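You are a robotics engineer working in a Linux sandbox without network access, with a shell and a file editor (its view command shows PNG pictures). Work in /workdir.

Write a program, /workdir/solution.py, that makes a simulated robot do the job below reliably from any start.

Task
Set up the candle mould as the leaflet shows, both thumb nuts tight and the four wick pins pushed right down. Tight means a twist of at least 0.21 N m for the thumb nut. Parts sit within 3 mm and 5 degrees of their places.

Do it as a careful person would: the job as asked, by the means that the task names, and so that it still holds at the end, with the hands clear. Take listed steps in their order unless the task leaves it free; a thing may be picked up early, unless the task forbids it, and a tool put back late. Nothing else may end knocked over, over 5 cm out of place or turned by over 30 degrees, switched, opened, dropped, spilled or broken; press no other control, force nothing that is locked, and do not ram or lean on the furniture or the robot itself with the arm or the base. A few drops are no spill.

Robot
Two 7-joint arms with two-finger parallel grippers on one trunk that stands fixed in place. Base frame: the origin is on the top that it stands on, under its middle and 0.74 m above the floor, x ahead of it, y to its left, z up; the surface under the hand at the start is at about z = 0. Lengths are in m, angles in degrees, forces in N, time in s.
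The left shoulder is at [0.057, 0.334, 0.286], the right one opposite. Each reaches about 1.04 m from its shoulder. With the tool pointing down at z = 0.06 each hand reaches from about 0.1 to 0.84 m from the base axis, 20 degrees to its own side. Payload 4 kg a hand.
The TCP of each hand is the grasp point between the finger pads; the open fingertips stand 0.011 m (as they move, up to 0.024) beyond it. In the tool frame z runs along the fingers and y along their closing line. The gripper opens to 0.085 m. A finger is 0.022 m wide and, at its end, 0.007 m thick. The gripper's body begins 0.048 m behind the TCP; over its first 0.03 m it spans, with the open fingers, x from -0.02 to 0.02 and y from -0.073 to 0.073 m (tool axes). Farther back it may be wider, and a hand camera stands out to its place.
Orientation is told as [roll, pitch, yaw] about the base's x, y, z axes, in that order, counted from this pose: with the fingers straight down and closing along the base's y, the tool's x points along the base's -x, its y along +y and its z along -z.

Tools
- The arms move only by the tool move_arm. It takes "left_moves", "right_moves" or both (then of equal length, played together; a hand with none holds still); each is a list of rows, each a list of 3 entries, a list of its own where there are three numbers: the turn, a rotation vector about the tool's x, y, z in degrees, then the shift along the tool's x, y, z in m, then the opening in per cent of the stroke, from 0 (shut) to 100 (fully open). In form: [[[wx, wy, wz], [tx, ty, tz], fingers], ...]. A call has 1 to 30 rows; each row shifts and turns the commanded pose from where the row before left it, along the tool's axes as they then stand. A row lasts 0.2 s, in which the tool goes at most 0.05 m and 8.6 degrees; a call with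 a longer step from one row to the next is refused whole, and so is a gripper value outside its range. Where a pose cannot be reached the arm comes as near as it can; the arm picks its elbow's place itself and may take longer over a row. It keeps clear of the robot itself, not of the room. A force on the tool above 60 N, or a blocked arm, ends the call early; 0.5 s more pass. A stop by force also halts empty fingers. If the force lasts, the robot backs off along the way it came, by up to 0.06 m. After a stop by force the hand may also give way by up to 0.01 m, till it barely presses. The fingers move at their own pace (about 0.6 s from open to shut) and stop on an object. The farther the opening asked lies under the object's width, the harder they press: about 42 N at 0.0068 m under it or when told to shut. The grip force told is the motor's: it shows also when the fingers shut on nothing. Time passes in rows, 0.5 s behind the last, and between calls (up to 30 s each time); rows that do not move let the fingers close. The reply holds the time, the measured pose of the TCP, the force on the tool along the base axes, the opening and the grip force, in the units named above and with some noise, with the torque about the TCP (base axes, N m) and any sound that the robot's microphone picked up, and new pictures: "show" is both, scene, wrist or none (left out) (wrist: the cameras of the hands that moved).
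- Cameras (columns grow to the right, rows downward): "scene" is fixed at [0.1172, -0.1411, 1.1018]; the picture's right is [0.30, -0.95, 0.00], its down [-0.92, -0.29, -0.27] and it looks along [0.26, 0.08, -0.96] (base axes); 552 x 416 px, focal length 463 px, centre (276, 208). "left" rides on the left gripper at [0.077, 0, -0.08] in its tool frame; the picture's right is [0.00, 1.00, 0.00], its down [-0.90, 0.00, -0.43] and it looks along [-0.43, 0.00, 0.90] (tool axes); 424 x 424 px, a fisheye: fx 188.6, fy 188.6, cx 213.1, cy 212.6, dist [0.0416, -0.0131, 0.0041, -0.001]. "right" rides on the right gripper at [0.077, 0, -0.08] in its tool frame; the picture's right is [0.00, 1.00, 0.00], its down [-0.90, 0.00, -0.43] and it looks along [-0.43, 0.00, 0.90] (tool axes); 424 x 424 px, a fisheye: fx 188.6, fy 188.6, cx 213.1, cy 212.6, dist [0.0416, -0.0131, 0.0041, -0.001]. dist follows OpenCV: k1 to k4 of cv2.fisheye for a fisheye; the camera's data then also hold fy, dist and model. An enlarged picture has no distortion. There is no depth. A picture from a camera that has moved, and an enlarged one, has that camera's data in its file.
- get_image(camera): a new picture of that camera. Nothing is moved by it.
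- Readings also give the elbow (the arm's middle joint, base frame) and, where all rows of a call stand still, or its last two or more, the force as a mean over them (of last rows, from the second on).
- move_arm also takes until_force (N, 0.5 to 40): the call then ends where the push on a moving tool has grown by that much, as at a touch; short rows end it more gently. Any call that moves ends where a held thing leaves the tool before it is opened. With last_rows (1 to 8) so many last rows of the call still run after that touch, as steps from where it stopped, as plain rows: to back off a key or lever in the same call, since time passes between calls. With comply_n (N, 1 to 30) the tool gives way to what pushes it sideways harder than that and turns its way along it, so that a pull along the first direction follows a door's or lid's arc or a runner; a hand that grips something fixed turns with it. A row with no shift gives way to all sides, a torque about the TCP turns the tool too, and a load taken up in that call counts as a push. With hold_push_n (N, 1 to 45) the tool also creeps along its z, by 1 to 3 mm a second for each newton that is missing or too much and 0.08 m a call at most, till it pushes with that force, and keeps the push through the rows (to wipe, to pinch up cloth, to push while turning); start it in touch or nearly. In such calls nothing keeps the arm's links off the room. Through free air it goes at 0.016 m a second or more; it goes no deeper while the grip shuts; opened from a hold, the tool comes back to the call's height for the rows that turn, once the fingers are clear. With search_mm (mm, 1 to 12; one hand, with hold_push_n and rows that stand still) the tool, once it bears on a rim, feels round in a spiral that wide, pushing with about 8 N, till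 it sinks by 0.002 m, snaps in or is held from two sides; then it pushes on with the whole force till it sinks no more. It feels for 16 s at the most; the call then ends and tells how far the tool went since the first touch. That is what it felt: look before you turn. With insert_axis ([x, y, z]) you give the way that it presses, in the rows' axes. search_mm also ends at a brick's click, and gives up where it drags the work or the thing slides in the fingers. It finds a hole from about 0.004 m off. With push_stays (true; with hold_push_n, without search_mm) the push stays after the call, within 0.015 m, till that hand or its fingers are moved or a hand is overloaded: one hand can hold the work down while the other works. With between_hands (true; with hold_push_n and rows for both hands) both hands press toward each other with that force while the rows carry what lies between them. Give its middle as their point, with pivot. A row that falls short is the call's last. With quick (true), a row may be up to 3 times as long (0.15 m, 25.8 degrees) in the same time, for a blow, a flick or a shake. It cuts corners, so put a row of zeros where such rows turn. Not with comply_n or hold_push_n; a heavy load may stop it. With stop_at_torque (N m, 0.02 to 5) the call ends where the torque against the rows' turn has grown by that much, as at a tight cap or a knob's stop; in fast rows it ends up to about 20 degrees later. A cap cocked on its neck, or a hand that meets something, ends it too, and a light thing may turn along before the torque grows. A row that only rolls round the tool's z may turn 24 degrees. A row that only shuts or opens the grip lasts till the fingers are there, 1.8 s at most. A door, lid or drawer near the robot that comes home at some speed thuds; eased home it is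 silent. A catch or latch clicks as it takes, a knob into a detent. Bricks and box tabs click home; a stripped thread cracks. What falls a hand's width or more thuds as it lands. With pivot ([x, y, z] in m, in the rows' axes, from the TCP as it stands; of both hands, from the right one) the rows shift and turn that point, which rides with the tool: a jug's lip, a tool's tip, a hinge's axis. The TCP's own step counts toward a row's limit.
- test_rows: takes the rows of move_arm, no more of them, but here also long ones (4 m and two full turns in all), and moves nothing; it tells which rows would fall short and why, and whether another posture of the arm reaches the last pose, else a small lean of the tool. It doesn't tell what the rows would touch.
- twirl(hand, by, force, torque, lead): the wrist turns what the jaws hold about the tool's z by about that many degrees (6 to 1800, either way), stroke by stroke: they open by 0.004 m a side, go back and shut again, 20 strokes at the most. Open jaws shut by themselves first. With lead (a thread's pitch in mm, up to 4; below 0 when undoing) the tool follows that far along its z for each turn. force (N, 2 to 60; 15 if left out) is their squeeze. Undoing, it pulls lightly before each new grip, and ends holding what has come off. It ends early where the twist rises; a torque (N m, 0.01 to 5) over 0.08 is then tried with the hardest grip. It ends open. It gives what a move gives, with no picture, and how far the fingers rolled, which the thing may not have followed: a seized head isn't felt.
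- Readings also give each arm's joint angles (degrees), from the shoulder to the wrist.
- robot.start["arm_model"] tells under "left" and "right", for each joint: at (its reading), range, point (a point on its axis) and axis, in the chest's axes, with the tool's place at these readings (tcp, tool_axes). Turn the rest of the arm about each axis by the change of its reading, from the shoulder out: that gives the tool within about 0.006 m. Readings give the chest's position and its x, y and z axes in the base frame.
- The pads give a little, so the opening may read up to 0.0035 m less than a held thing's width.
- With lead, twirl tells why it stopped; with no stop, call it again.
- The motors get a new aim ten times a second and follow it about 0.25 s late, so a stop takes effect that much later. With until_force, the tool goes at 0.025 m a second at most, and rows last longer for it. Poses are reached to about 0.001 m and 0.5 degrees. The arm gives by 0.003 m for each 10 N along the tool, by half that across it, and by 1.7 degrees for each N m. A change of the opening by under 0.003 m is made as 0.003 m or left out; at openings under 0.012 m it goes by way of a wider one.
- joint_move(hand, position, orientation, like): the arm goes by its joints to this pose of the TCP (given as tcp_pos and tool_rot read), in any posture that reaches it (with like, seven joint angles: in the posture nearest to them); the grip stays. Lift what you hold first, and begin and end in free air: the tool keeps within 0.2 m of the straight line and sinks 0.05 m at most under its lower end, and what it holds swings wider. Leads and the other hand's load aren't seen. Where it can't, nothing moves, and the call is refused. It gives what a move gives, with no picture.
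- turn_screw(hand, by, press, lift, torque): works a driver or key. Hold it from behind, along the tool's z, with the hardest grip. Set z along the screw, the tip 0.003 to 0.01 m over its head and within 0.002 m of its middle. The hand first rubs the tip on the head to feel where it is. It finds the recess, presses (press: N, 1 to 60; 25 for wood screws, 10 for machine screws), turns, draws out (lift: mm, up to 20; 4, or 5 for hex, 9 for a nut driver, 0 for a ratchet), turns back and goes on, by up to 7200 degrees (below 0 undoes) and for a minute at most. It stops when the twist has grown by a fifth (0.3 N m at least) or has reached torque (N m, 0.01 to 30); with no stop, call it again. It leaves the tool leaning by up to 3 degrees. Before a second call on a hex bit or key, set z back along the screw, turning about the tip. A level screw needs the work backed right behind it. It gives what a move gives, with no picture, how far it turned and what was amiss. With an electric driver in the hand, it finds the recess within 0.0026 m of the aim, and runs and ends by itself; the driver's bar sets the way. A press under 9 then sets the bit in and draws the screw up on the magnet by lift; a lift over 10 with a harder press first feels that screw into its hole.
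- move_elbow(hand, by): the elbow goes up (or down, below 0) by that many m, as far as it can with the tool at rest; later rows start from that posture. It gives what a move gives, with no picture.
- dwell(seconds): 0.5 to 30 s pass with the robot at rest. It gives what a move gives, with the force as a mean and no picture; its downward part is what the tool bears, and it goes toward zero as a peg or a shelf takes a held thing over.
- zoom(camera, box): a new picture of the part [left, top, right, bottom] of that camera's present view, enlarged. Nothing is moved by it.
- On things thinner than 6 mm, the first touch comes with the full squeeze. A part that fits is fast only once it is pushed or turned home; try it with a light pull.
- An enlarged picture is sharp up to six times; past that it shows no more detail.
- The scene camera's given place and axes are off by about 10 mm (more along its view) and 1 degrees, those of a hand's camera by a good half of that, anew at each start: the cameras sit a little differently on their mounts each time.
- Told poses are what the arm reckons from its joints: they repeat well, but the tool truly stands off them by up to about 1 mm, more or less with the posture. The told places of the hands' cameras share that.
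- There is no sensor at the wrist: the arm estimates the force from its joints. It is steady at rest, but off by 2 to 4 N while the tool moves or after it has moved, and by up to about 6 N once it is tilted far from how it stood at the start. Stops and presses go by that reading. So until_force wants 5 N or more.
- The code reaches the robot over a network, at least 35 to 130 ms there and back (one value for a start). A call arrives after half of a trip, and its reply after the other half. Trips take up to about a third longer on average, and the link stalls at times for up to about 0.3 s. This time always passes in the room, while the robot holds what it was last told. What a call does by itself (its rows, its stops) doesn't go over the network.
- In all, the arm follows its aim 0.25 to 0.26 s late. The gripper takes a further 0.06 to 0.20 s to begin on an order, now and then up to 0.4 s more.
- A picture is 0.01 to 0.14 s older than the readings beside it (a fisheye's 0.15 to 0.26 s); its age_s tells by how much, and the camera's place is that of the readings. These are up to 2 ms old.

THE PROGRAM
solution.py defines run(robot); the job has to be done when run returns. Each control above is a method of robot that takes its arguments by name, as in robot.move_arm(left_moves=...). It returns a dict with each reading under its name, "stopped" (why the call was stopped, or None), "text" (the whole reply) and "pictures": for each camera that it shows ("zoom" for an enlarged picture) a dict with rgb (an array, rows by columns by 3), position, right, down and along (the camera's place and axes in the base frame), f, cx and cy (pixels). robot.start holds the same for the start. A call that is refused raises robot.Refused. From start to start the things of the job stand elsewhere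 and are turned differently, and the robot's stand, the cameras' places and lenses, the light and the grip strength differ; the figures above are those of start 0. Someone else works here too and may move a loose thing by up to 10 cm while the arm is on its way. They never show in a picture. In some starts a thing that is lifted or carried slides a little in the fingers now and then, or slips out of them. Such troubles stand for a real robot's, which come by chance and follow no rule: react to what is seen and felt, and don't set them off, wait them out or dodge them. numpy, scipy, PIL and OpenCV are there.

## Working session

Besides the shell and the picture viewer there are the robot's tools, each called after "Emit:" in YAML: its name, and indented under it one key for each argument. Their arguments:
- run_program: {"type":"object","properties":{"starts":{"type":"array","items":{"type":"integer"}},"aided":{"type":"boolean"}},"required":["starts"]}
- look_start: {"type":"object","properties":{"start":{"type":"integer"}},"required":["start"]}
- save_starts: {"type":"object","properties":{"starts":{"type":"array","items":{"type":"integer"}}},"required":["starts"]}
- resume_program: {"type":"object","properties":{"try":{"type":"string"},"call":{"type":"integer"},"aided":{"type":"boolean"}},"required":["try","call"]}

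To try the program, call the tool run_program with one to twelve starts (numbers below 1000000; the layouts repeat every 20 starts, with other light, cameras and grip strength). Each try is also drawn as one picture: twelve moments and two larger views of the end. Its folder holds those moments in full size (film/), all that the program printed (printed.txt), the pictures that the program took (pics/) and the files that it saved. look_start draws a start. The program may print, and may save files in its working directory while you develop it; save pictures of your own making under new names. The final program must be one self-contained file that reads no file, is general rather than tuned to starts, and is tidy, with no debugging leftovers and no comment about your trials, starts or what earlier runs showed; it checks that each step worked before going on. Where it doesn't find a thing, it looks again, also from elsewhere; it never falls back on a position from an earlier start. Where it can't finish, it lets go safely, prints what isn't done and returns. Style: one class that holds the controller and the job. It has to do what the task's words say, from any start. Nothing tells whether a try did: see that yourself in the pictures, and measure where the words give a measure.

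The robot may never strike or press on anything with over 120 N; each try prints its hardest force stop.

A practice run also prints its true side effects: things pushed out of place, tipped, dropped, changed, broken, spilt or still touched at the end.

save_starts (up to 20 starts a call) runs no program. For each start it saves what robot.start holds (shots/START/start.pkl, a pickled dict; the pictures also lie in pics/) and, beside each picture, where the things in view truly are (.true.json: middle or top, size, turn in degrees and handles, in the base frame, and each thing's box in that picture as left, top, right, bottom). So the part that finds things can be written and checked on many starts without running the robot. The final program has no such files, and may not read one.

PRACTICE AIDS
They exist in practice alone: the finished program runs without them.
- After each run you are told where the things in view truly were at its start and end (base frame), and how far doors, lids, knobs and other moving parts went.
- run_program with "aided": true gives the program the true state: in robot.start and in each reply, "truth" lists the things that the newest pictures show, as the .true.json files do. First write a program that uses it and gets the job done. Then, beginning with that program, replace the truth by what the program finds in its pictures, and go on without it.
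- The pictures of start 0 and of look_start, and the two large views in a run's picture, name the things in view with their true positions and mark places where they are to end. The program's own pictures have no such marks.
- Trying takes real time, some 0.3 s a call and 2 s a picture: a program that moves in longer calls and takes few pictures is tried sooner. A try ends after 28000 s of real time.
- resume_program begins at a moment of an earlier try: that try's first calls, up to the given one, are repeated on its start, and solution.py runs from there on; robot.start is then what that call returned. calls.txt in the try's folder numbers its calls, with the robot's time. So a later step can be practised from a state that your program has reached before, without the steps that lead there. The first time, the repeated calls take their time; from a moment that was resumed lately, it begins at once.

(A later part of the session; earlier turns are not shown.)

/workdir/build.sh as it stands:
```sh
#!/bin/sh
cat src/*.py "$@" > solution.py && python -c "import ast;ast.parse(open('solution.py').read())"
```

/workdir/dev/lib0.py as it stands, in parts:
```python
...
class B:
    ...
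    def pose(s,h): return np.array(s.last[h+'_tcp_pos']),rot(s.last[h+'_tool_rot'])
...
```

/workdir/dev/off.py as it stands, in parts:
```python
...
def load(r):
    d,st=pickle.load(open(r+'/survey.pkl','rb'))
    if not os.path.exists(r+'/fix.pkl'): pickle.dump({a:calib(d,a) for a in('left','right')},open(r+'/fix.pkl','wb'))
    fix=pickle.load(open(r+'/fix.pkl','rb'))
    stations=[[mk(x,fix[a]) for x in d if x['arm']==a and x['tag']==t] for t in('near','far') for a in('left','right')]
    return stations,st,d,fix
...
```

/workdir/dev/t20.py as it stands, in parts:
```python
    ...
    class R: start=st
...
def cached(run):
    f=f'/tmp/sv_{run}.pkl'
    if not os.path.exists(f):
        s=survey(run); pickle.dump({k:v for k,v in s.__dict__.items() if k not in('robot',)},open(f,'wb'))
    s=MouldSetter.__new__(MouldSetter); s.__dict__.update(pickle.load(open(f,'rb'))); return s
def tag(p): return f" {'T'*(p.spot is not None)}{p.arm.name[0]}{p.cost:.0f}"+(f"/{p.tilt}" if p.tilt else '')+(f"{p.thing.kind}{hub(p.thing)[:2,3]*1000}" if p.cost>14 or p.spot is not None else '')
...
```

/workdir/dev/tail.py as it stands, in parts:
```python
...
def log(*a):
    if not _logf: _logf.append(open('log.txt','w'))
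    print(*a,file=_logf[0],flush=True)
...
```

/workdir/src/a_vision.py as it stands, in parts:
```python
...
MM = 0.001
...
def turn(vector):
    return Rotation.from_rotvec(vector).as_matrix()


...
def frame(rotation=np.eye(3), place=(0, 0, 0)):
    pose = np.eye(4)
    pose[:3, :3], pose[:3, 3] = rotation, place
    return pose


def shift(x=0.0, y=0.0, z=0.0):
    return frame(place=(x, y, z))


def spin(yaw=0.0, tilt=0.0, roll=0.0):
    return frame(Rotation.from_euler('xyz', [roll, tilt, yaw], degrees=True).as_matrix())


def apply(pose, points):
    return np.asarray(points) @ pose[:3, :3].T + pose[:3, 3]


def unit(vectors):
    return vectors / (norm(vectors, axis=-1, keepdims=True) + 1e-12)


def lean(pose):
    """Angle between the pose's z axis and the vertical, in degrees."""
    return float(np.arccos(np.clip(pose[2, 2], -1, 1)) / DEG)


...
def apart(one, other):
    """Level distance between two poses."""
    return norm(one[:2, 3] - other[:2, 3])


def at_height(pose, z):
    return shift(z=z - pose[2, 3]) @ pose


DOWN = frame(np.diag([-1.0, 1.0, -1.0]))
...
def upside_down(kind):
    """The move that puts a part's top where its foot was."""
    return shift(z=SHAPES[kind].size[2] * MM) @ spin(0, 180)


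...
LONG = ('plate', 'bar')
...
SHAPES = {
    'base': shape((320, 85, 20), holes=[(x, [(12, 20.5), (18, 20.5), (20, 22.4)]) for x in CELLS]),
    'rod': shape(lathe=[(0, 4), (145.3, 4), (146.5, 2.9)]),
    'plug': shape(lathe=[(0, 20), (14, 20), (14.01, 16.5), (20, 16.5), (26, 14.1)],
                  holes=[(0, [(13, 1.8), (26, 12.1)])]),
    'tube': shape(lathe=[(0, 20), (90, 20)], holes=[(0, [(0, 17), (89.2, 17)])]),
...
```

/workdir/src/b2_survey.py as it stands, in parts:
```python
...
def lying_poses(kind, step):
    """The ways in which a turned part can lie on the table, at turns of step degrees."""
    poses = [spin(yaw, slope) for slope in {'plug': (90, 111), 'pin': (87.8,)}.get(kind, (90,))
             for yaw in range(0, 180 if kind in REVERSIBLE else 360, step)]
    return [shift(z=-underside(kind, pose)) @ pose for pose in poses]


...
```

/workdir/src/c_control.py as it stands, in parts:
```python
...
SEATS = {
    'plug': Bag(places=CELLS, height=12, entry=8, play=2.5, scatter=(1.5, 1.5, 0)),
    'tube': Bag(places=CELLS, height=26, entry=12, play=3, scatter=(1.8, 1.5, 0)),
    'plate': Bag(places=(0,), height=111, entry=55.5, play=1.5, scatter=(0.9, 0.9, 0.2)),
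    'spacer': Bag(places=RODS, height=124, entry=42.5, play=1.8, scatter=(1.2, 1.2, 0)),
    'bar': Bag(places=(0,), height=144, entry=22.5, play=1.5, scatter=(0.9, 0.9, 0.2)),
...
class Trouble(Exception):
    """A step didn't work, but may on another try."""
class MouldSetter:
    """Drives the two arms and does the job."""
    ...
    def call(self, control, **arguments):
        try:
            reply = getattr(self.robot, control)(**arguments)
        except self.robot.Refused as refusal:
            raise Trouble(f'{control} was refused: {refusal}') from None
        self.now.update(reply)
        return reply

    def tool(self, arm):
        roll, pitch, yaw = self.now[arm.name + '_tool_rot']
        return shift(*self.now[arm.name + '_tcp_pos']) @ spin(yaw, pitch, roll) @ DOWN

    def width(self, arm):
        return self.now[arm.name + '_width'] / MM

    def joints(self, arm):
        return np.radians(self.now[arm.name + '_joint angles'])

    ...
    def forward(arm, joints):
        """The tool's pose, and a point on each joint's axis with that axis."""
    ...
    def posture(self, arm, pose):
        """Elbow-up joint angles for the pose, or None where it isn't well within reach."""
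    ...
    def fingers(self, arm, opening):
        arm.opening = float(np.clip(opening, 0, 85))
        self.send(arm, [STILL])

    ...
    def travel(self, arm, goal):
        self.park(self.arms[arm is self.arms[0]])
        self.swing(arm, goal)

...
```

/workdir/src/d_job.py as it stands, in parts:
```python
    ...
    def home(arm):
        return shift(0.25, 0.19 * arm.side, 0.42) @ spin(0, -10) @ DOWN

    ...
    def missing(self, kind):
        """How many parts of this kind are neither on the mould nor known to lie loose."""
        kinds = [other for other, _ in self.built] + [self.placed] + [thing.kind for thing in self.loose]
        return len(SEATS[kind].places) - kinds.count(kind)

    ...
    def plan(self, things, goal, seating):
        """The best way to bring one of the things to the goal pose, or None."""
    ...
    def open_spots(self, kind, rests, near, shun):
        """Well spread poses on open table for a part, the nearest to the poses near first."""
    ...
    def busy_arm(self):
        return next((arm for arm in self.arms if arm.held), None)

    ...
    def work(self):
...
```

```bash
cd /workdir && tail -45 runs/016_start106/solution.py | head -50; grep -n "twirl" runs/016_start118/log.txt | cut -c1-420 | head -12
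```

```text
    try: s.work()
    except Exception: log(traceback.format_exc()); print(traceback.format_exc()[-400:])
    print('built',len(s.built))
def tighten(s,a,turned):
    s.lower(a,turned,14.5)
    held=a.held
    def H(): log('   H',(inv(s.base@turned)@s.tool(a)@held.in_hand)[:3,3]*1000,'T',[round(x,3) for x in s.now[a.name+'_wrist_torque']],'j7',s.now[a.name+'_joint angles'][6])
    H(); s.look_in_hand(a)
    if len(s.built)==12:
        for k in range(3):
            s.send(a,[((0,0,10*DEG),(0,0,0))]*4+[STILL]*2,hold_push_n=4); H()
    a.held=None
    for k in range(7):
        r=s.call('twirl',hand=a.name,by=[360,720,1800,1800,720,360,360][k],force=20,torque=0.32,lead=1.25); H(); s.zoom(a,apply(s.base@turned,(0,0,0.012)),0.03)
        if k==0: log([x for x in r if not x.startswith(('left','right'))])
        if k>1 and 'rolled' in r['text'] and ('tight' in r['text'] or 'twist' in r['text']) and held.__dict__.setdefault('n',[]).append(1) is None and len(held.n)>1: break
    s.fingers(a,45)
MouldSetter.tighten=tighten
def drops(s):
    s.survey(s.first_look()); _state(s); rng=np.random.default_rng(int(os.getcwd()[-2:]) if os.getcwd()[-2:].isdigit() else 0)
    for kind in ('plug','tube','spacer','nut','pin','plug','tube','spacer','nut','pin','plug'):
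        things=[t for t in s.loose if t.kind==kind]
        try:
            plan=s.plan(things,s.base@seat_pose(kind,SEATS[kind].places[1]),True); a=plan.arm
            if not s.fetch(plan): s.rise(a); continue
            s.look_in_hand(a); a.held=None
            here=s.tool(a); way=unit((s.base[:3,3]-here[:3,3]-(0.13,0,0))*(1,1,0))*0.03; way=here[:3,:3].T@way
            s.call('move_arm',**{a.name+'_moves':[[[0,0,0],way.tolist(),0 if k<2 else 70] for k in range(4)]}); a.opening=60
            s.call('dwell',seconds=2); log('DROPPED',kind,s.tool(a)[:3,3]*1000)
        except Trouble:
            for a in s.arms: a.held=None; s.fingers(a,60); s.rise(a)
    L,R=s.arms; _state(s)
    for arm,x,y in [(L,-0.22,0.15),(L,-0.06,0.4),(L,-0.1,0.08),(L,-0.34,0),(R,-0.22,-0.15),(R,-0.06,-0.42),(R,0.02,-0.22)]:
        s.fingers(arm,85); s.go_and_chart(arm,x,y)
    for a in s.arms: s.park(a)
    r=s.robot.get_image(camera='scene'); pickle.dump(r['truth'],open('truth.pkl','wb'))
    for box in ([0,0,276,276],[276,0,552,276],[0,140,276,416],[276,140,552,416]): s.robot.zoom(camera='scene',box=box)
_run=run
def run(robot):
    log(os.getcwd())
    n=robot.start['truth']; base=[t for t in n if t['name']=='mould base'][0]['centre']
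    if min(norm(np.array(base[:2])-p) for p in((.354,.138),(.356,.035)))>0.004: return _run(robot)
    pickle.dump({k:v for k,v in robot.start.items()},open('start.pkl','wb'))
    try: drops(MouldSetter(_Spy(robot)))
    except Exception: log(traceback.format_exc())
376:      #414 t755 twirl r by=360 force=20 torqu=0.32 lead=1.25 [357.2 -80.7 187.5] [ -1.5  -0.4 101.5] F[-1.4 -1.7 -1.2] w44.3 g0  fingers rolled: 360.0 strokes: 4
379:      #416 t817 twirl r by=720 force=20 torqu=0.32 lead=1.25 [357.3 -80.6 186.4] [ -1.3  -0.5 101.7] F[-1.  -1.  -1.2] w44.3 g0  fingers rolled: 720.0 strokes: 6
381:      #418 t882 twirl r by=1800 force=20 torqu=0.32 lead=1.25 [357.  -80.3 184.4] [ 0.6 -1.2 -7.9] F[ 0.5 -0.1  0.1] w44.1 g0  fingers rolled: 830.0 strokes: 6
383:      #420 t923 twirl r by=1800 force=20 torqu=0.32 lead=1.25 [357.1 -79.9 184.2] [ -1.3   0.5 116. ] F[ 0.1 -1.4 -1.3] w44.1 g0 the twist at the wrist rose to the torque asked for fingers rolled: 271.0 strokes: 4
385:      #422 t935 twirl r by=720 force=20 torqu=0.32 lead=1.25 [357.3 -80.3 184.3] [ -1.5   0.6 104.6] F[-0.8 -0.9 -0.9] w44.7 g0 the twist at the wrist rose to the torque asked for fingers rolled: 3.0 strokes: 2
412:      #447 t997 twirl r by=360 force=20 torqu=0.32 lead=1.25 [351.  195.7 189.2] [-0.2 -0.8 62. ] F[-1.1 -0.8  0.2] w44.3 g0  fingers rolled: 360.0 strokes: 3
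415:      #449 t1055 twirl r by=720 force=20 torqu=0.32 lead=1.25 [350.7 195.4 186.8] [-1.  -0.6 61.7] F[-2.2 -1.3 -0.1] w44.3 g0  fingers rolled: 720.0 strokes: 5
417:      #451 t1127 twirl r by=1800 force=20 torqu=0.32 lead=1.25 [351.  196.1 184.3] [-0.1  0.4 71.5] F[-0.6 -1.4 -0.1] w44.1 g0  fingers rolled: 890.0 strokes: 6
419:      #453 t1163 twirl r by=1800 force=20 torqu=0.32 lead=1.25 [350.9 195.6 183.4] [   0.5   -0.1 -126.1] F[-0.8 -1.6  0.6] w44.1 g0 the twist at the wrist rose to the torque asked for fingers rolled: 181.0 strokes: 4
421:      #455 t1175 twirl r by=720 force=20 torqu=0.32 lead=1.25 [350.7 195.3 183.2] [   0.2   -0.2 -136.6] F[-2.7 -0.4 -0.3] w44.7 g0 the twist at the wrist rose to the torque asked for fingers rolled: 2.0 strokes: 2
```

```bash
cd /workdir && grep -n -i "left the tool" runs/*/log.txt | cut -c1-330; grep -c . runs/017_start120/calls.txt; tail -3 runs/017_start120/calls.txt; grep '=====' runs/017_start120/log.txt
```

```text
runs/013_start100/log.txt:135:      #171 t321 joint r  [293.3 126.2 238.6] [  0.2   0.  -45.4] F[-1.6 -0.5  2.4] w0.0 g28 stopped (right hand): the held thing left the tool; the commanded pose is now the measured one heard: thud
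runs/013_start100/log.txt:136:!! aim: Trouble the right arm was stopped on its way: stopped (right hand): the held thing left the tool; the commanded pose is now the measured one
runs/013_start100/log.txt:137:!! install: Trouble the right arm was stopped on its way: stopped (right hand): the held thing left the tool; the commanded pose is now the measured one
runs/017_start126/log.txt:97:      #164 t417 joint r  [134.8 161.  231. ] [ -0.6 -14.6 167.7] F[ 0.1 -1.2 -1.6] T[ 8 15 -4] w0.0 g30 stopped (right hand): the held thing left the tool heard: thud
691
689 1648.7 s zoom
690 1656.7 s joint_move
691 1658.6 s dwell
  install 166s =========== plug -90 done at call 92, t 180, real 949
  install 129s =========== plug -30 done at call 123, t 256, real 1078
  install 101s =========== plug 30 done at call 155, t 341, real 1179
  install 226s =========== plug 90 done at call 205, t 492, real 1405
  install 145s =========== tube -90 done at call 238, t 568, real 1551
  install 162s =========== tube -30 done at call 269, t 643, real 1713
  install 159s =========== tube 30 done at call 299, t 718, real 1873
  install 169s =========== tube 90 done at call 331, t 803, real 2042
  install 158s =========== plate 0 done at call 364, t 876, real 2200
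  install 159s =========== spacer -137.5 done at call 394, t 944, real 2359
  install 199s =========== spacer 137.5 done at call 421, t 1011, real 2557
  install 200s =========== bar 0 done at call 457, t 1086, real 2758
  install 487s =========== nut -137.5 done at call 509, t 1212, real 3244
  install 447s =========== nut 137.5 done at call 551, t 1319, real 3692
  install 353s =========== pin -90 done at call 586, t 1407, real 4044
  install 362s =========== pin -30 done at call 621, t 1486, real 4406
  install 301s =========== pin 30 done at call 653, t 1562, real 4707
  install 352s =========== pin 90 done at call 689, t 1648, real 5060
```

```bash
cd /workdir && cat > dev/mock.py <<'E'
# kinematic mock: exercises the job's code paths (no vision). python dev/mock.py run seed p_fail
exec(open('/workdir/dev/t20.py').read().split("if __name__")[0])
import copy,collections
run,seed,PF=sys.argv[1],int(sys.argv[2]),float(sys.argv[3]); rng=np.random.default_rng(seed)
s=cached(run); world=copy.deepcopy(s.loose); cnt=collections.Counter()
class Robot:
    class Refused(Exception): pass
    def set(r,a,pose,joints=None):
        r.pose[a.name]=pose; j=joints if joints is not None else s.posture(a,pose)
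        out={a.name+'_tcp_pos':pose[:3,3].tolist(),a.name+'_tool_rot':Rotation.from_matrix((pose@DOWN)[:3,:3]).as_euler('xyz',degrees=True).tolist(),'stopped':None,'text':''}
        if j is not None: out[a.name+'_joint angles']=np.degrees(j).tolist()
        return out
    def slip(r,a,out):
        if a.held and rng.random()<PF/3:
            t=a.held; out['stopped']='the held thing left the tool'; out[a.name+'_width']=0.
            rests=lying_poses(t.kind,37)[:6]+[np.eye(4)]*3+[upside_down(t.kind)]*3*(t.kind in('plug','nut')) if t.kind not in LONG else [spin(80)]
            if t.kind=='pin': rests=rests[:6]
            spots=s.open_spots(t.kind,[rests[rng.integers(len(rests))]],(s.tool(a),),()); p=spots[rng.integers(4)]
            print('SLIP',t.kind,p[:2,3]*1000,lean(p)); fallen.append(Bag(kind=t.kind,pose=p,examined=True))
        return out
    def move_arm(r,**k):
        a=s.arms['right_moves' in k]; pose=s.tool(a); rows=k[a.name+'_moves']; assert 0<len(rows)<=30
        for w,t,f in rows:
            assert norm(w)<8.6 and norm(t)<=.05 and 0<=f<=100,(w,t,f); pose=pose@frame(turn(np.radians(w)),t)
        if s.placed and a.held and 'until_force' in k and rng.random()<PF*2: pose=shift(z=.008)@pose
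        if 'hold_push_n' in k: pose=at_height(pose,.197)
        out=r.set(a,pose); w=f*.85
        if f==0: w=a.held.width if a.held else sys._getframe(4).f_locals['hold'].width if sys._getframe(4).f_code.co_name=='close_in' else 0
        out[a.name+'_width']=w*MM; return out
    def joint_move(r,hand,position,orientation,like):
        a=s.arms[hand=='right']; ro,p,y=orientation
        return r.slip(a,r.set(a,shift(*position)@spin(y,p,ro)@DOWN,np.radians(like)))
    def dwell(r,seconds): return dict(stopped=None)
    def twirl(r,hand,by,**k):
        r.n=getattr(r,'n',0)+1
        return {'stopped':None,'text':'rose to the torque asked for'*(r.n%4!=1),'fingers rolled':3 if r.n%4==0 else 300,hand+'_width':.044}
fallen=[]; R=Robot(); R.pose={}; s.robot=R
for a in s.arms: s.now.update(R.set(a,s.home(a)))
def measure(views,parts,pivot,sigmas,spans=None,screens=()):
    who=sys._getframe(1).f_code.co_name; cnt[who]+=1; assert len(sigmas)==6
    if who=='inspect' and parts[0][0] is SHAPES['nut']: pivot=shift(z=-.006)@pivot
    return Bag(pose=pivot,match=.1 if rng.random()<PF/3 else .9,count=200)
def view(a,box=None):
    assert box is None or (min(box)>=0 and max(box)<=424),box
s.view=view
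def survey(charts=()):
    cnt['survey']+=1
    for a in s.arms:
        if not a.held: s.fingers(a,85); s.travel(a,s.home(a))
    if not s.busy_arm():
        for t in list(fallen):
            if s.missing(t.kind): s.loose.append(t); fallen.remove(t)
        for k in SEATS:
            if s.missing(k): print('  re-add',k); s.loose.append(copy.deepcopy(next(t for t in world if t.kind==k and all(apart(t.pose,u.pose)>.01 for u in s.loose))))
s.survey=survey; s.first_look=lambda:()
ch=s.choose
def choose(*a):
    t=time.process_time(); p=ch(*a); print(tag(p),f'lean {lean(p.thing.pose):.0f}'*(lean(p.thing.pose)>5),f'[{time.process_time()-t:.0f}s]'*(time.process_time()-t>10),end='',flush=True); return p
s.choose=choose
for n in ('install',):
    def g(*a,f=getattr(s,n)):
        try: return f(*a)
        except Trouble as e: print('\n!!',a,e); raise
    setattr(s,n,g)
s.work(); print('\nbuilt',len(s.built),dict(cnt))
E
export OMP_NUM_THREADS=1; (timeout 560 python dev/mock.py 017_start121 1 0 > /tmp/o1 2>&1 & timeout 560 python dev/mock.py 017_start125 2 0.15 > /tmp/o2 2>&1; wait); cat /tmp/o1 /tmp/o2
```

```text
 r6   l2   l1   l6   l0   l0   l0   l0   l3 lean 16  l4/-15   l6/-30   l1   l0   r2   r1   r0   r1   r1  
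built 18 {'survey': 1, 'locate': 38, 'look_in_hand': 73, 'locate_base': 27, 'inspect': 26}
 r6   r1   r0   Tr14/15plug[196.4 342.2]   r5  
!! ('plug', 90) the plug is not where it was
 r5   r1  
!! ('tube', -90) the tube is not on its seat
  re-add tube
 r1   l2   l1   l1  SLIP tube [223.6 339.6] 89.99981847320764

!! ('tube', 90) the tube has slipped out
 Tr16/-45tube[207.3 381.6] lean 90 [10s] r0  SLIP tube [104.  219.2] 90.0002641739249

!! ('tube', 90) the tube has slipped out
 r8/-30 lean 90  r1   l2   l3/-15   l3   l2  
!! ('nut', -137.5) the nut does not get tight
 Tr9/-15nut[ 297.8 -312.8]  [11s] r0   r0   r0   r1   r1  
built 18 {'survey': 6, 'locate': 50, 'look_in_hand': 88, 'locate_base': 31, 'inspect': 34}
```

```bash
cd /workdir && head -2 runs/016_start106/log.txt | cut -c1-200; ls shots | tr '\n' ' '; python - <<'E'
import pickle,glob
for n in range(20):
    st=pickle.load(open(f'/workdir/shots/{n}/start.pkl','rb'))
    import json
    T=json.load(open(glob.glob(f'/workdir/shots/{n}/pics/*scene*.true.json')[0]))
    T=T if isinstance(T,list) else T.get('things',T)
    b=[t for t in T if t['name']=='mould base']
    print(n,b and b[0]['centre'],[round(x,3) for x in st['left_tcp_pos']],[round(x,3) for x in st['right_tcp_pos']],[[round(x,2) for x in t['centre'][:2]] for t in T if t['name']=='silicone plug'])
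E
for r in 120 121 122 126; do python -c "
import pickle;st=pickle.load(open('/workdir/runs/017_start$r/start.pkl','rb'));print($r,st['left_tcp_pos'],[t['centre'] for t in st['truth'] if t['name']=='mould base'])"; done
```

```text
/workdir/runs/016_start106
      #1 t2 move_ l  [249.7 189.9 419.9] [  0.  -10.1  -0.1] F[-2.9 -1.3 -0.3] w85.1 g0 
0 1 10 11 12 13 14 15 16 17 18 19 2 3 4 5 6 7 8 9 0 [0.385, -0.04, 0.083] [0.409, 0.211, 0.339] [0.476, -0.262, 0.337] [[0.2, 0.02], [0.2, 0.19], [0.23, 0.36], [0.39, 0.37]]
1 [0.387, -0.062, 0.083] [0.361, 0.105, 0.395] [0.474, -0.266, 0.329] [[0.38, 0.38], [0.39, 0.32], [0.31, 0.31], [0.05, 0.12]]
2 [0.394, 0.028, 0.083] [0.396, 0.235, 0.376] [0.441, -0.13, 0.316] [[0.21, 0.25], [0.21, 0.4], [0.58, 0.29], [0.31, 0.41]]
3 [0.395, -0.078, 0.083] [0.359, 0.115, 0.399] [0.417, -0.194, 0.388] [[0.35, 0.12], [0.15, 0.22], [0.17, 0.03], [0.23, 0.13]]
4 [0.275, 0.022, 0.083] [0.412, 0.203, 0.376] [0.352, -0.132, 0.381] [[0.32, 0.31], [0.41, 0.23], [0.1, 0.19], [0.25, 0.26]]
5 [0.324, -0.011, 0.083] [0.425, 0.175, 0.321] [0.349, -0.14, 0.397] [[0.08, -0.06], [0.15, 0.23], [0.2, 0.34], [0.24, 0.27]]
6 [0.354, 0.138, 0.083] [0.482, 0.401, 0.346] [0.457, -0.053, 0.38] [[0.14, 0.39], [0.27, 0.34], [0.11, 0.23], [0.56, 0.43]]
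7 [0.384, -0.069, 0.083] [0.357, 0.117, 0.36] [0.413, -0.202, 0.333] [[0.52, 0.29], [0.3, 0.36], [0.14, 0.21], [0.42, 0.15]]
8 [0.374, 0.082, 0.083] [0.497, 0.31, 0.322] [0.358, -0.117, 0.386] [[0.4, 0.47], [0.18, 0.28], [0.38, 0.3], [0.48, 0.45]]
9 [0.365, 0.34, 0.083] [0.426, 0.545, 0.324] [0.375, 0.008, 0.274] [[0.17, 0.42], [0.33, 0.58], [0.44, 0.63], [0.41, 0.54]]
10 [0.356, 0.035, 0.083] [0.357, 0.115, 0.388] [0.484, -0.247, 0.328] [[0.43, 0.35], [0.18, 0.06], [0.48, 0.42], [0.4, 0.28]]
11 [0.366, -0.022, 0.083] [0.367, 0.08, 0.375] [0.403, -0.222, 0.378] [[0.27, 0.23], [0.23, 0.15], [0.4, 0.28], [0.13, 0.19]]
12 [0.365, -0.069, 0.083] [0.365, 0.092, 0.347] [0.468, -0.277, 0.327] [[0.38, 0.26], [0.2, 0.21], [0.56, 0.12], [0.54, 0.28]]
13 [0.392, 0.076, 0.083] [0.363, 0.282, 0.383] [0.456, -0.059, 0.365] [[0.17, 0.1], [0.18, 0.35], [0.3, 0.46], [0.34, 0.32]]
14 [0.388, -0.049, 0.083] [0.445, 0.116, 0.297] [0.347, -0.302, 0.36] [[0.19, 0.08], [0.15, 0.25], [0.11, 0.01], [0.52, 0.34]]
15 [0.353, 0.11, 0.083] [0.478, 0.45, 0.331] [0.376, -0.007, 0.321] [[0.14, 0.08], [0.09, 0.25], [0.35, 0.39], [0.45, 0.35]]
16 [0.349, 0.069, 0.083] [0.407, 0.213, 0.367] [0.419, -0.191, 0.356] [[0.27, 0.36], [0.63, 0.28], [0.16, 0.04], [0.18, 0.19]]
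17 [0.273, 0.011, 0.083] [0.362, 0.1, 0.393] [0.342, -0.156, 0.403] [[0.06, 0.13], [0.16, 0.23], [0.53, 0.26], [0.29, 0.32]]
18 [0.354, 0.058, 0.083] [0.324, 0.191, 0.403] [0.365, -0.088, 0.391] [[0.15, 0.28], [0.34, 0.39], [0.16, 0.01], [0.53, 0.36]]
19 [0.346, -0.078, 0.083] [0.431, 0.16, 0.323] [0.408, -0.211, 0.386] [[0.2, -0.24], [0.34, 0.25], [0.16, -0.07], [0.13, -0.14]]
120 [0.3613, 0.1061, 0.3958] [[0.385, -0.04, 0.083]]
121 [0.3686, 0.077, 0.3482] [[0.387, -0.062, 0.083]]
122 [0.42, 0.1877, 0.328] [[0.394, 0.028, 0.083]]
126 [0.4359, 0.3241, 0.3506] [[0.354, 0.138, 0.083]]
```

```bash
cd /workdir && cat > dev/x_drop.py <<'E'
START=int(os.getcwd().split('start')[-1])
DROPS={136:{'plug':(1,4),'tube':(2,)},138:{'plug':(2,),'spacer':(1,),'nut':(1,),'pin':(2,)},149:{'plug':(1,3),'pin':(1,)},146:{'tube':(1,),'spacer':(2,),'nut':(2,),'bar':(2,)}}.get(START,{})
if DROPS: MouldSetter.tighten=lambda s,a,seat: None; MAXSURVEY[0]=9
_fetch=MouldSetter.fetch; _n={}; _rng=np.random.default_rng(START)
def _drop(s,plan):
    _fetch(s,plan); k=plan.thing.kind; _n[k]=_n.get(k,0)+1; a=plan.arm
    if _n[k] in DROPS.get(k,()):
        j0=s.joints(a); j1=plan.put.joints
        for f in (.5,.35,.2,0):
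            p=s.forward(a,j0+(j1-j0)*f)[0]
            if abs(apply(inv(s.base),p[:3,3])[1])>.14 and s.posture(a,p) is not None: break
        if f: s.travel(a,p)
        way=s.tool(a)[:3,:3].T@unit((s.forward(a,j0+(j1-j0)*(f+.05))[0][:3,3]-p[:3,3])*(1,1,0))*.015
        s.call('move_arm',**{a.name+'_moves':[[[0,0,0],way.tolist(),0 if i<1 else min(100,(a.held.width+12)/.85)] for i in range(4)]}); a.opening=a.held.width+12
        s.call('dwell',seconds=3); log('DROPPED',k,s.tool(a)[:3,3]*1000)
        a.held,s.lost_at,s.looked_at=None,s.tool(a),[]
        r=s.robot.get_image(camera='scene'); log('TRUTH',[(t['name'],t.get('centre'),t.get('foot_top_z')) for t in r['truth'] if k in t['name']])
        raise Trouble('dropped on purpose')
MouldSetter.fetch=_drop
if START in (133,134):
    _t=MouldSetter.tighten
    def _t2(s,a,seat):
        _t(s,a,seat)
        if len(s.built)==13:
            for q in (.55,.7,.9,1.2,1.6,2.2):
                s.call('twirl',hand=a.name,by=120,force=20,torque=q,lead=1.25); a.opening=s.width(a); log('   TORQUE',q,s.now['text'][-400:].replace('\n',' | '))
    MouldSetter.tighten=_t2
E
cat > /tmp/m.py <<'E'
exec(open('/workdir/dev/t20.py').read().split("if __name__")[0])
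import resource
print(resource.getrusage(resource.RUSAGE_SELF).ru_maxrss//1024)
t=time.time(); s=survey('017_start126'); print(resource.getrusage(resource.RUSAGE_SELF).ru_maxrss//1024,time.time()-t)
E
python /tmp/m.py; free -m; ps aux --sort=-rss | head -5 | cut -c1-160
```

```text
115
017_start126 5 5 True wall 0.0 leaflet -0.2 pla0 bar0 pin1 pin1 pin1 pin1 tub1 tub1 tub3 tub1 plu1 plu1 plu4 plu1 nut999 nut999 spa1 spa84
389 45.95538139343262
               total        used        free      shared  buff/cache   available
Mem:            3984         364        3363          13         484        3619
Swap:              0           0           0
USER       PID %CPU %MEM    VSZ   RSS TTY      STAT START   TIME COMMAND
root         1  0.6  0.3  68288 14080 ?        S<Ll 09:29   3:27 /process_api --firecracker-init --addr 0.0.0.0:2024 --max-ws-buffer-size 32768 --block-local-co
agent    11573  0.0  0.1   7112  4236 ?        R    17:54   0:00 ps aux --sort=-rss
agent      448  0.0  0.0   6252  3684 ?        Ss   09:30   0:01 bash /dev/fd/3
```

```bash
cd /workdir && sh build.sh dev/tail.py dev/x_drop.py && cp -r src /tmp/src_v3 && (nohup sh -c 'while true; do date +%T; free -m | sed -n 2p; top -bn1 | sed -n 3p; sleep 120; done' > /tmp/mon.txt 2>&1 &)
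```

```text
(no output)
```

Emit:
run_program:
  starts: [132,133,134,135,139,136,138,149,146]
  aided: true

```text
start 132: the program ran to its end; ended at 571 s after 345 calls; force stops 0; side effects: none; picture: runs/018_start132/film.png
truly, at the start (base frame, m): mould base middle [0.365, -0.069, 0.083], turned -85.0 degrees; silicone plug middle [0.381, 0.256, 0.013], turned -53.0 degrees; mould tube middle [0.411, 0.343, 0.045], turned -66.0 degrees; wick pin middle [0.441, -0.292, 0.084], turned -90.0 degrees; silicone plug middle [0.203, 0.211, 0.013], turned -87.0 degrees; mould tube middle [0.235, 0.147, 0.045], turned 128.0 degrees; wick pin middle [0.441, -0.331, 0.084], turned -90.0 degrees; silicone plug middle [0.562, 0.124, 0.013], turned -64.0 degrees; mould tube middle [0.311, 0.166, 0.045], turned -175.0 degrees; wick pin middle [0.441, -0.37, 0.084], turned -90.0 degrees; silicone plug middle [0.543, 0.277, 0.013], turned 134.0 degrees; mould tube middle [0.057, 0.187, 0.045], turned 106.0 degrees; wick pin middle [0.441, -0.409, 0.084], turned -90.0 degrees; pouring plate middle [0.144, -0.042, 0.007], turned 92.0 degrees; pin guide bar middle [0.475, -0.05, 0.017], turned -90.0 degrees; spacer middle [0.315, -0.381, 0.01], turned 32.0 degrees
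truly, at the end (base frame, m): mould base middle [0.365, -0.069, 0.083], turned -85.0 degrees; silicone plug middle [0.367, -0.1, 0.025], turned -59.0 degrees; mould tube middle [0.411, 0.343, 0.045], turned -66.0 degrees; wick pin middle [0.441, -0.292, 0.084], turned -90.0 degrees; silicone plug middle [0.362, -0.039, 0.025], turned -102.0 degrees; mould tube middle [0.235, 0.147, 0.045], turned 128.0 degrees; wick pin middle [0.441, -0.331, 0.084], turned -90.0 degrees; silicone plug middle [0.562, 0.124, 0.013], turned -64.0 degrees; mould tube middle [0.311, 0.166, 0.045], turned -175.0 degrees; wick pin middle [0.441, -0.37, 0.084], turned -90.0 degrees; silicone plug middle [0.372, -0.159, 0.025], turned 129.0 degrees; mould tube middle [0.057, 0.187, 0.045], turned 106.0 degrees; wick pin middle [0.441, -0.409, 0.084], turned -90.0 degrees; pouring plate middle [0.144, -0.042, 0.007], turned 92.0 degrees; pin guide bar middle [0.475, -0.05, 0.017], turned -90.0 degrees; spacer middle [0.315, -0.381, 0.01], turned 32.0 degrees
1, in work
    self.persist(self.install, kind, place)
    ~~~~~~~~~~~~^^^^^^^^^^^^^^^^^^^^^^^^^^^
  File "solution.py", line 1698, in persist
    self.survey()
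    ~~~~~~~~~~~^^
  File "solution.py", line 1852, in _survey
    if _truth['sv']>MAXSURVEY[0]: raise RuntimeError('too many surveys')
                                  ^^^^^^^^^^^^^^^^^^^^^^^^^^^^^^^^^^^^^^
RuntimeError: too many surveys

built 3 MB 398

start 133: the program ran to its end; ended at 1438 s after 567 calls; force stops 0; side effects: none; picture: runs/018_start133/film.png
truly, at the start (base frame, m): mould base middle [0.392, 0.076, 0.083], turned -92.0 degrees; silicone plug middle [0.17, 0.105, 0.013], turned 102.0 degrees; mould tube middle [0.378, 0.389, 0.045], turned 7.0 degrees; wick pin middle [0.441, -0.192, 0.084], turned -90.0 degrees; silicone plug middle [0.182, 0.35, 0.013], turned -161.0 degrees; mould tube middle [0.532, 0.417, 0.045], turned 14.0 degrees; wick pin middle [0.441, -0.231, 0.084], turned -90.0 degrees; silicone plug middle [0.305, 0.463, 0.013], turned 166.0 degrees; mould tube middle [0.268, 0.334, 0.045], turned 105.0 degrees; wick pin middle [0.441, -0.27, 0.084], turned -90.0 degrees; silicone plug middle [0.345, 0.316, 0.013], turned -99.0 degrees; mould tube middle [0.45, 0.455, 0.045], turned 122.0 degrees; wick pin middle [0.441, -0.309, 0.084], turned -90.0 degrees; pouring plate middle [0.255, 0.05, 0.019], turned -90.0 degrees; pin guide bar middle [0.469, 0.053, 0.017], turned -91.0 degrees; spacer middle [0.342, -0.336, 0.01], turned -42.0 degrees
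truly, at the end (base frame, m): 
1, in work
    self.persist(self.install, kind, place)
    ~~~~~~~~~~~~^^^^^^^^^^^^^^^^^^^^^^^^^^^
  File "solution.py", line 1698, in persist
    self.survey()
    ~~~~~~~~~~~^^
  File "solution.py", line 1852, in _survey
    if _truth['sv']>MAXSURVEY[0]: raise RuntimeError('too many surveys')
                                  ^^^^^^^^^^^^^^^^^^^^^^^^^^^^^^^^^^^^^^
RuntimeError: too many surveys

built 2 MB 622

start 134: the program ran to its end; ended at 1664 s after 729 calls; force stops 0; side effects: none; picture: runs/018_start134/film.png
truly, at the start (base frame, m): mould base middle [0.388, -0.049, 0.083], turned 86.0 degrees; silicone plug middle [0.186, 0.076, 0.013], turned 60.0 degrees; mould tube middle [0.453, 0.255, 0.045], turned -154.0 degrees; wick pin middle [0.441, -0.292, 0.084], turned -90.0 degrees; silicone plug middle [0.151, 0.248, 0.013], turned -56.0 degrees; mould tube middle [0.314, 0.253, 0.045], turned -87.0 degrees; wick pin middle [0.441, -0.331, 0.084], turned -90.0 degrees; silicone plug middle [0.112, 0.014, 0.013], turned -48.0 degrees; mould tube middle [0.455, 0.173, 0.045], turned -64.0 degrees; wick pin middle [0.442, -0.37, 0.084], turned -90.0 degrees; silicone plug middle [0.517, 0.339, 0.013], turned -85.0 degrees; mould tube middle [0.235, 0.356, 0.045], turned 95.0 degrees; wick pin middle [0.442, -0.409, 0.084], turned -90.0 degrees; pouring plate middle [0.255, -0.05, 0.019], turned -90.0 degrees; pin guide bar middle [0.475, -0.05, 0.017], turned -90.0 degrees; spacer middle [0.447, -0.495, 0.01], turned -56.0 degrees
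truly, at the end (base frame, m): mould base middle [0.388, -0.049, 0.083], turned 86.0 degrees; silicone plug middle [0.386, -0.08, 0.025], turned 104.0 degrees; mould tube middle [0.39, -0.02, 0.071], turned -158.0 degrees; wick pin middle [0.386, -0.079, 0.096], turned -43.0 degrees; silicone plug middle [0.394, 0.041, 0.025], turned -90.0 degrees; mould tube middle [0.386, -0.08, 0.071], turned -101.0 degrees; wick pin middle [0.39, -0.019, 0.096], turned -116.0 degrees; silicone plug middle [0.389, -0.02, 0.025], turned 9.0 degrees; mould tube middle [0.381, -0.14, 0.071], turned -68.0 degrees; wick pin middle [0.394, 0.041, 0.097], turned -14.0 degrees; silicone plug middle [0.381, -0.14, 0.025], turned -88.0 degrees; mould tube middle [0.394, 0.04, 0.071], turned 102.0 degrees; wick pin middle [0.381, -0.139, 0.096], turned -53.0 degrees; pouring plate middle [0.388, -0.05, 0.117], turned -94.0 degrees; pin guide bar middle [0.388, -0.049, 0.149], turned -94.0 degrees; spacer middle [0.378, -0.187, 0.134], turned -51.0 degrees
built 18 MB 392

start 135: the program ran to its end; ended at 1010 s after 419 calls; force stops 1, the hardest at 68 N; side effects: none; picture: runs/018_start135/film.png
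truly, at the start (base frame, m): mould base middle [0.353, 0.11, 0.083], turned 93.0 degrees; silicone plug middle [0.145, 0.08, 0.013], turned 87.0 degrees; mould tube middle [0.494, 0.46, 0.045], turned -80.0 degrees; wick pin middle [0.441, -0.092, 0.084], turned -90.0 degrees; silicone plug middle [0.086, 0.249, 0.013], turned -81.0 degrees; mould tube middle [0.328, 0.308, 0.045], turned 179.0 degrees; wick pin middle [0.441, -0.131, 0.084], turned -90.0 degrees; silicone plug middle [0.35, 0.388, 0.013], turned -161.0 degrees; mould tube middle [0.346, 0.56, 0.045], turned -157.0 degrees; wick pin middle [0.441, -0.17, 0.084], turned -90.0 degrees; silicone plug middle [0.449, 0.347, 0.013], turned 34.0 degrees; mould tube middle [0.292, 0.463, 0.045], turned 144.0 degrees; wick pin middle [0.441, -0.209, 0.084], turned -90.0 degrees; pouring plate middle [0.255, 0.15, 0.019], turned -90.0 degrees; pin guide bar middle [0.475, 0.15, 0.017], turned -90.0 degrees; spacer middle [0.64, -0.066, 0.01], turned -68.0 degrees
truly, at the end (base frame, m): mould base middle [0.353, 0.11, 0.083], turned 93.0 degrees; silicone plug middle [0.356, 0.074, 0.032], turned -113.0 degrees; mould tube middle [0.494, 0.46, 0.045], turned -80.0 degrees; wick pin middle [0.441, -0.092, 0.084], turned -90.0 degrees; silicone plug middle [0.086, 0.249, 0.013], turned -81.0 degrees; mould tube middle [0.328, 0.308, 0.045], turned 179.0 degrees; wick pin middle [0.441, -0.131, 0.084], turned -90.0 degrees; silicone plug middle [0.35, 0.388, 0.013], turned -161.0 degrees; mould tube middle [0.346, 0.56, 0.045], turned -157.0 degrees; wick pin middle [0.441, -0.17, 0.084], turned -90.0 degrees; silicone plug middle [0.357, 0.02, 0.025], turned 27.0 degrees; mould tube middle [0.292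, 0.463, 0.045], turned 144.0 degrees; wick pin middle [0.441, -0.209, 0.084], turned -90.0 degrees; pouring plate middle [0.255, 0.15, 0.019], turned -90.0 degrees; pin guide bar middle [0.475, 0.15, 0.017], turned -90.0 degrees; spacer middle [0.64, -0.066, 0.01], turned -68.0 degrees
1, in work
    self.persist(self.install, kind, place)
    ~~~~~~~~~~~~^^^^^^^^^^^^^^^^^^^^^^^^^^^
  File "solution.py", line 1698, in persist
    self.survey()
    ~~~~~~~~~~~^^
  File "solution.py", line 1852, in _survey
    if _truth['sv']>MAXSURVEY[0]: raise RuntimeError('too many surveys')
                                  ^^^^^^^^^^^^^^^^^^^^^^^^^^^^^^^^^^^^^^
RuntimeError: too many surveys

built 1 MB 612

start 139: the program ran to its end; ended at 1015 s after 606 calls; force stops 0; side effects: none; picture: runs/018_start139/film.png
truly, at the start (base frame, m): mould base middle [0.346, -0.078, 0.083], turned 141.0 degrees; silicone plug middle [0.197, -0.237, 0.013], turned 18.0 degrees; mould tube middle [0.106, -0.01, 0.045], turned 162.0 degrees; wick pin middle [0.589, -0.248, 0.084], turned -45.0 degrees; silicone plug middle [0.342, 0.249, 0.013], turned -27.0 degrees; mould tube middle [0.179, 0.08, 0.045], turned 34.0 degrees; wick pin middle [0.617, -0.276, 0.084], turned -45.0 degrees; silicone plug middle [0.161, -0.069, 0.013], turned 70.0 degrees; mould tube middle [0.21, 0.145, 0.045], turned 139.0 degrees; wick pin middle [0.644, -0.303, 0.084], turned -45.0 degrees; silicone plug middle [0.126, -0.139, 0.013], turned -43.0 degrees; mould tube middle [0.01, 0.101, 0.045], turned 39.0 degrees; wick pin middle [0.672, -0.331, 0.084], turned -45.0 degrees; pouring plate middle [0.3, -0.427, 0.007], turned -62.0 degrees; pin guide bar middle [0.442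, -0.053, 0.017], turned -45.0 degrees; spacer middle [0.497, -0.261, 0.01], turned -179.0 degrees
truly, at the end (base frame, m): mould base middle [0.346, -0.078, 0.083], turned 141.0 degrees; silicone plug middle [0.417, -0.135, 0.025], turned 47.0 degrees; mould tube middle [0.277, -0.02, 0.071], turned 162.0 degrees; wick pin middle [0.589, -0.248, 0.084], turned -45.0 degrees; silicone plug middle [0.277, -0.021, 0.025], turned -47.0 degrees; mould tube middle [0.417, -0.136, 0.071], turned 105.0 degrees; wick pin middle [0.617, -0.276, 0.084], turned -45.0 degrees; silicone plug middle [0.323, -0.059, 0.025], turned 91.0 degrees; mould tube middle [0.37, -0.098, 0.071], turned 160.0 degrees; wick pin middle [0.644, -0.303, 0.084], turned -45.0 degrees; silicone plug middle [0.37, -0.097, 0.025], turned -2.0 degrees; mould tube middle [0.323, -0.059, 0.071], turned 89.0 degrees; wick pin middle [0.672, -0.331, 0.084], turned -45.0 degrees; pouring plate middle [0.3, -0.427, 0.007], turned -62.0 degrees; pin guide bar middle [0.442, -0.053, 0.017], turned -45.0 degrees; spacer middle [0.497, -0.261, 0.01], turned -179.0 degrees
1, in work
    self.persist(self.install, kind, place)
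    ~~~~~~~~~~~~^^^^^^^^^^^^^^^^^^^^^^^^^^^
  File "solution.py", line 1698, in persist
    self.survey()
    ~~~~~~~~~~~^^
  File "solution.py", line 1852, in _survey
    if _truth['sv']>MAXSURVEY[0]: raise RuntimeError('too many surveys')
                                  ^^^^^^^^^^^^^^^^^^^^^^^^^^^^^^^^^^^^^^
RuntimeError: too many surveys

built 8 MB 595

start 136: the program ran to its end; ended at 3597 s after 1261 calls; force stops 1, the hardest at 62 N; side effects: none; picture: runs/018_start136/film.png
truly, at the start (base frame, m): mould base middle [0.349, 0.069, 0.083], turned -87.0 degrees; silicone plug middle [0.271, 0.364, 0.013], turned 123.0 degrees; mould tube middle [0.368, 0.311, 0.045], turned -41.0 degrees; wick pin middle [0.441, -0.192, 0.084], turned -90.0 degrees; silicone plug middle [0.634, 0.285, 0.013], turned -22.0 degrees; mould tube middle [0.068, 0.222, 0.045], turned 117.0 degrees; wick pin middle [0.441, -0.231, 0.084], turned -90.0 degrees; silicone plug middle [0.163, 0.035, 0.013], turned -146.0 degrees; mould tube middle [0.231, 0.271, 0.045], turned 102.0 degrees; wick pin middle [0.441, -0.27, 0.084], turned -90.0 degrees; silicone plug middle [0.177, 0.193, 0.013], turned -39.0 degrees; mould tube middle [0.492, 0.293, 0.045], turned 177.0 degrees; wick pin middle [0.441, -0.309, 0.084], turned -90.0 degrees; pouring plate middle [0.255, 0.05, 0.019], turned -90.0 degrees; pin guide bar middle [0.464, 0.054, 0.017], turned -85.0 degrees; spacer middle [0.431, -0.424, 0.01], turned -117.0 degrees
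truly, at the end (base frame, m): mould base middle [0.349, 0.069, 0.083], turned -87.0 degrees; silicone plug middle [0.351, 0.039, 0.025], turned 55.0 degrees; mould tube middle [0.368, 0.311, 0.045], turned -41.0 degrees; wick pin middle [0.442, -0.191, 0.084], turned -90.0 degrees; silicone plug middle [0.52, -0.006, 0.013], turned 83.0 degrees; mould tube middle [0.068, 0.222, 0.045], turned 117.0 degrees; wick pin middle [0.441, -0.231, 0.084], turned -90.0 degrees; silicone plug middle [0.14, 0.025, 0.02], turned 12.0 degrees; mould tube middle [0.231, 0.271, 0.045], turned 102.0 degrees; wick pin middle [0.441, -0.27, 0.084], turned -90.0 degrees; silicone plug middle [0.354, -0.02, 0.025], turned -87.0 degrees; mould tube middle [0.492, 0.293, 0.045], turned 177.0 degrees; wick pin middle [0.441, -0.309, 0.084], turned -90.0 degrees; pouring plate middle [0.255, 0.05, 0.019], turned -90.0 degrees; pin guide bar middle [0.464, 0.054, 0.017], turned -84.0 degrees; spacer middle [0.431, -0.424, 0.01], turned -117.0 degrees
Stopped: there is no free way for the right arm. Not done: 2 x plug, 4 x tube, 1 x plate, 2 x spacer, 1 x bar, 2 x nut, 4 x pin
built 2 MB 796

start 138: the program ran to its end; ended at 1617 s after 581 calls; force stops 0; side effects: none; picture: runs/018_start138/film.png
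truly, at the start (base frame, m): mould base middle [0.354, 0.057, 0.083], turned -89.0 degrees; silicone plug middle [0.151, 0.284, 0.013], turned -141.0 degrees; mould tube middle [0.161, 0.411, 0.045], turned 85.0 degrees; wick pin middle [0.441, -0.142, 0.084], turned -90.0 degrees; silicone plug middle [0.341, 0.388, 0.013], turned -58.0 degrees; mould tube middle [0.466, 0.347, 0.045], turned -169.0 degrees; wick pin middle [0.441, -0.181, 0.084], turned -90.0 degrees; silicone plug middle [0.157, 0.008, 0.013], turned 78.0 degrees; mould tube middle [0.414, 0.431, 0.045], turned 74.0 degrees; wick pin middle [0.441, -0.22, 0.084], turned -90.0 degrees; silicone plug middle [0.533, 0.364, 0.013], turned -125.0 degrees; mould tube middle [0.255, 0.338, 0.045], turned -156.0 degrees; wick pin middle [0.441, -0.259, 0.084], turned -90.0 degrees; pouring plate middle [0.255, 0.1, 0.019], turned -90.0 degrees; pin guide bar middle [0.475, 0.1, 0.017], turned -90.0 degrees; spacer middle [0.538, -0.179, 0.01], turned 147.0 degrees
truly, at the end (base frame, m): mould base middle [0.354, 0.057, 0.083], turned -89.0 degrees; silicone plug middle [0.151, 0.284, 0.013], turned -141.0 degrees; mould tube middle [0.161, 0.411, 0.045], turned 85.0 degrees; wick pin middle [0.441, -0.142, 0.084], turned -90.0 degrees; silicone plug middle [0.356, -0.033, 0.025], turned -66.0 degrees; mould tube middle [0.466, 0.347, 0.045], turned -169.0 degrees; wick pin middle [0.441, -0.181, 0.084], turned -90.0 degrees; silicone plug middle [0.234, 0.001, 0.038], turned 99.0 degrees; mould tube middle [0.414, 0.431, 0.045], turned 74.0 degrees; wick pin middle [0.441, -0.22, 0.084], turned -90.0 degrees; silicone plug middle [0.533, 0.364, 0.013], turned -125.0 degrees; mould tube middle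 [0.255, 0.338, 0.045], turned -156.0 degrees; wick pin middle [0.441, -0.259, 0.084], turned -90.0 degrees; pouring plate middle [0.255, 0.1, 0.019], turned -90.0 degrees; pin guide bar middle [0.475, 0.1, 0.017], turned -90.0 degrees; spacer middle [0.538, -0.179, 0.01], turned 147.0 degrees
Stopped: there is no free way for the right arm. Not done: 3 x plug, 4 x tube, 1 x plate, 2 x spacer, 1 x bar, 2 x nut, 4 x pin
built 1 MB 683

start 149: the program ran to its end; ended at 876 s after 470 calls; force stops 0; side effects: none; picture: runs/018_start149/film.png
truly, at the start (base frame, m): mould base middle [0.365, 0.34, 0.083], turned -89.0 degrees; silicone plug middle [0.17, 0.42, 0.013], turned 154.0 degrees; mould tube middle [0.22, 0.501, 0.045], turned -88.0 degrees; wick pin middle [0.441, 0.108, 0.084], turned -90.0 degrees; silicone plug middle [0.329, 0.578, 0.013], turned -82.0 degrees; mould tube middle [0.385, 0.706, 0.045], turned -80.0 degrees; wick pin middle [0.441, 0.069, 0.084], turned -90.0 degrees; silicone plug middle [0.44, 0.631, 0.013], turned 6.0 degrees; mould tube middle [0.209, 0.64, 0.045], turned -42.0 degrees; wick pin middle [0.441, 0.03, 0.084], turned -90.0 degrees; silicone plug middle [0.413, 0.544, 0.013], turned -74.0 degrees; mould tube middle [0.566, 0.649, 0.045], turned -166.0 degrees; wick pin middle [0.441, -0.009, 0.084], turned -90.0 degrees; pouring plate middle [0.076, 0.569, 0.007], turned 84.0 degrees; pin guide bar middle [0.474, 0.349, 0.017], turned -89.0 degrees; spacer middle [0.292, 0.016, 0.01], turned -124.0 degrees
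truly, at the end (base frame, m): 
Stopped: there is no free way for the right arm. Not done: 3 x plug, 4 x tube, 1 x plate, 2 x spacer, 1 x bar, 2 x nut, 4 x pin
built 1 MB 508

start 146: the program ran to its end; ended at 1447 s after 784 calls; force stops 0; side effects: none; picture: runs/018_start146/film.png
truly, at the start (base frame, m): mould base middle [0.354, 0.139, 0.083], turned -93.0 degrees; silicone plug middle [0.144, 0.387, 0.013], turned -135.0 degrees; mould tube middle [0.224, 0.407, 0.045], turned 127.0 degrees; wick pin middle [0.441, -0.142, 0.084], turned -90.0 degrees; silicone plug middle [0.274, 0.341, 0.013], turned -93.0 degrees; mould tube middle [0.385, 0.365, 0.045], turned -97.0 degrees; wick pin middle [0.441, -0.181, 0.084], turned -90.0 degrees; silicone plug middle [0.114, 0.229, 0.013], turned -152.0 degrees; mould tube middle [0.373, 0.467, 0.045], turned -70.0 degrees; wick pin middle [0.441, -0.22, 0.084], turned -90.0 degrees; silicone plug middle [0.561, 0.426, 0.013], turned 127.0 degrees; mould tube middle [0.483, 0.336, 0.045], turned 95.0 degrees; wick pin middle [0.441, -0.259, 0.084], turned -90.0 degrees; pouring plate middle [0.255, 0.1, 0.019], turned -90.0 degrees; pin guide bar middle [0.462, 0.104, 0.017], turned -93.0 degrees; spacer middle [0.209, -0.336, 0.01], turned -97.0 degrees
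truly, at the end (base frame, m): mould base middle [0.354, 0.139, 0.083], turned -93.0 degrees; silicone plug middle [0.359, 0.228, 0.025], turned 172.0 degrees; mould tube middle [-0.046, 0.114, 0.02], turned 39.0 degrees; wick pin middle [0.441, -0.142, 0.084], turned -90.0 degrees; silicone plug middle [0.355, 0.168, 0.025], turned -55.0 degrees; mould tube middle [0.352, 0.107, 0.071], turned -120.0 degrees; wick pin middle [0.441, -0.181, 0.084], turned -90.0 degrees; silicone plug middle [0.353, 0.108, 0.025], turned -113.0 degrees; mould tube middle [0.355, 0.167, 0.071], turned -83.0 degrees; wick pin middle [0.441, -0.22, 0.084], turned -90.0 degrees; silicone plug middle [0.35, 0.048, 0.025], turned 56.0 degrees; mould tube middle [0.35, 0.047, 0.071], turned 92.0 degrees; wick pin middle [0.441, -0.259, 0.084], turned -90.0 degrees; pouring plate middle [0.255, 0.099, 0.019], turned -90.0 degrees; pin guide bar middle [0.462, 0.104, 0.017], turned -93.0 degrees; spacer middle [0.209, -0.336, 0.01], turned -97.0 degrees
Stopped: there is no free way for the left arm. Not done: 1 x tube, 1 x plate, 2 x spacer, 1 x bar, 2 x nut, 4 x pin
built 7 MB 414
```

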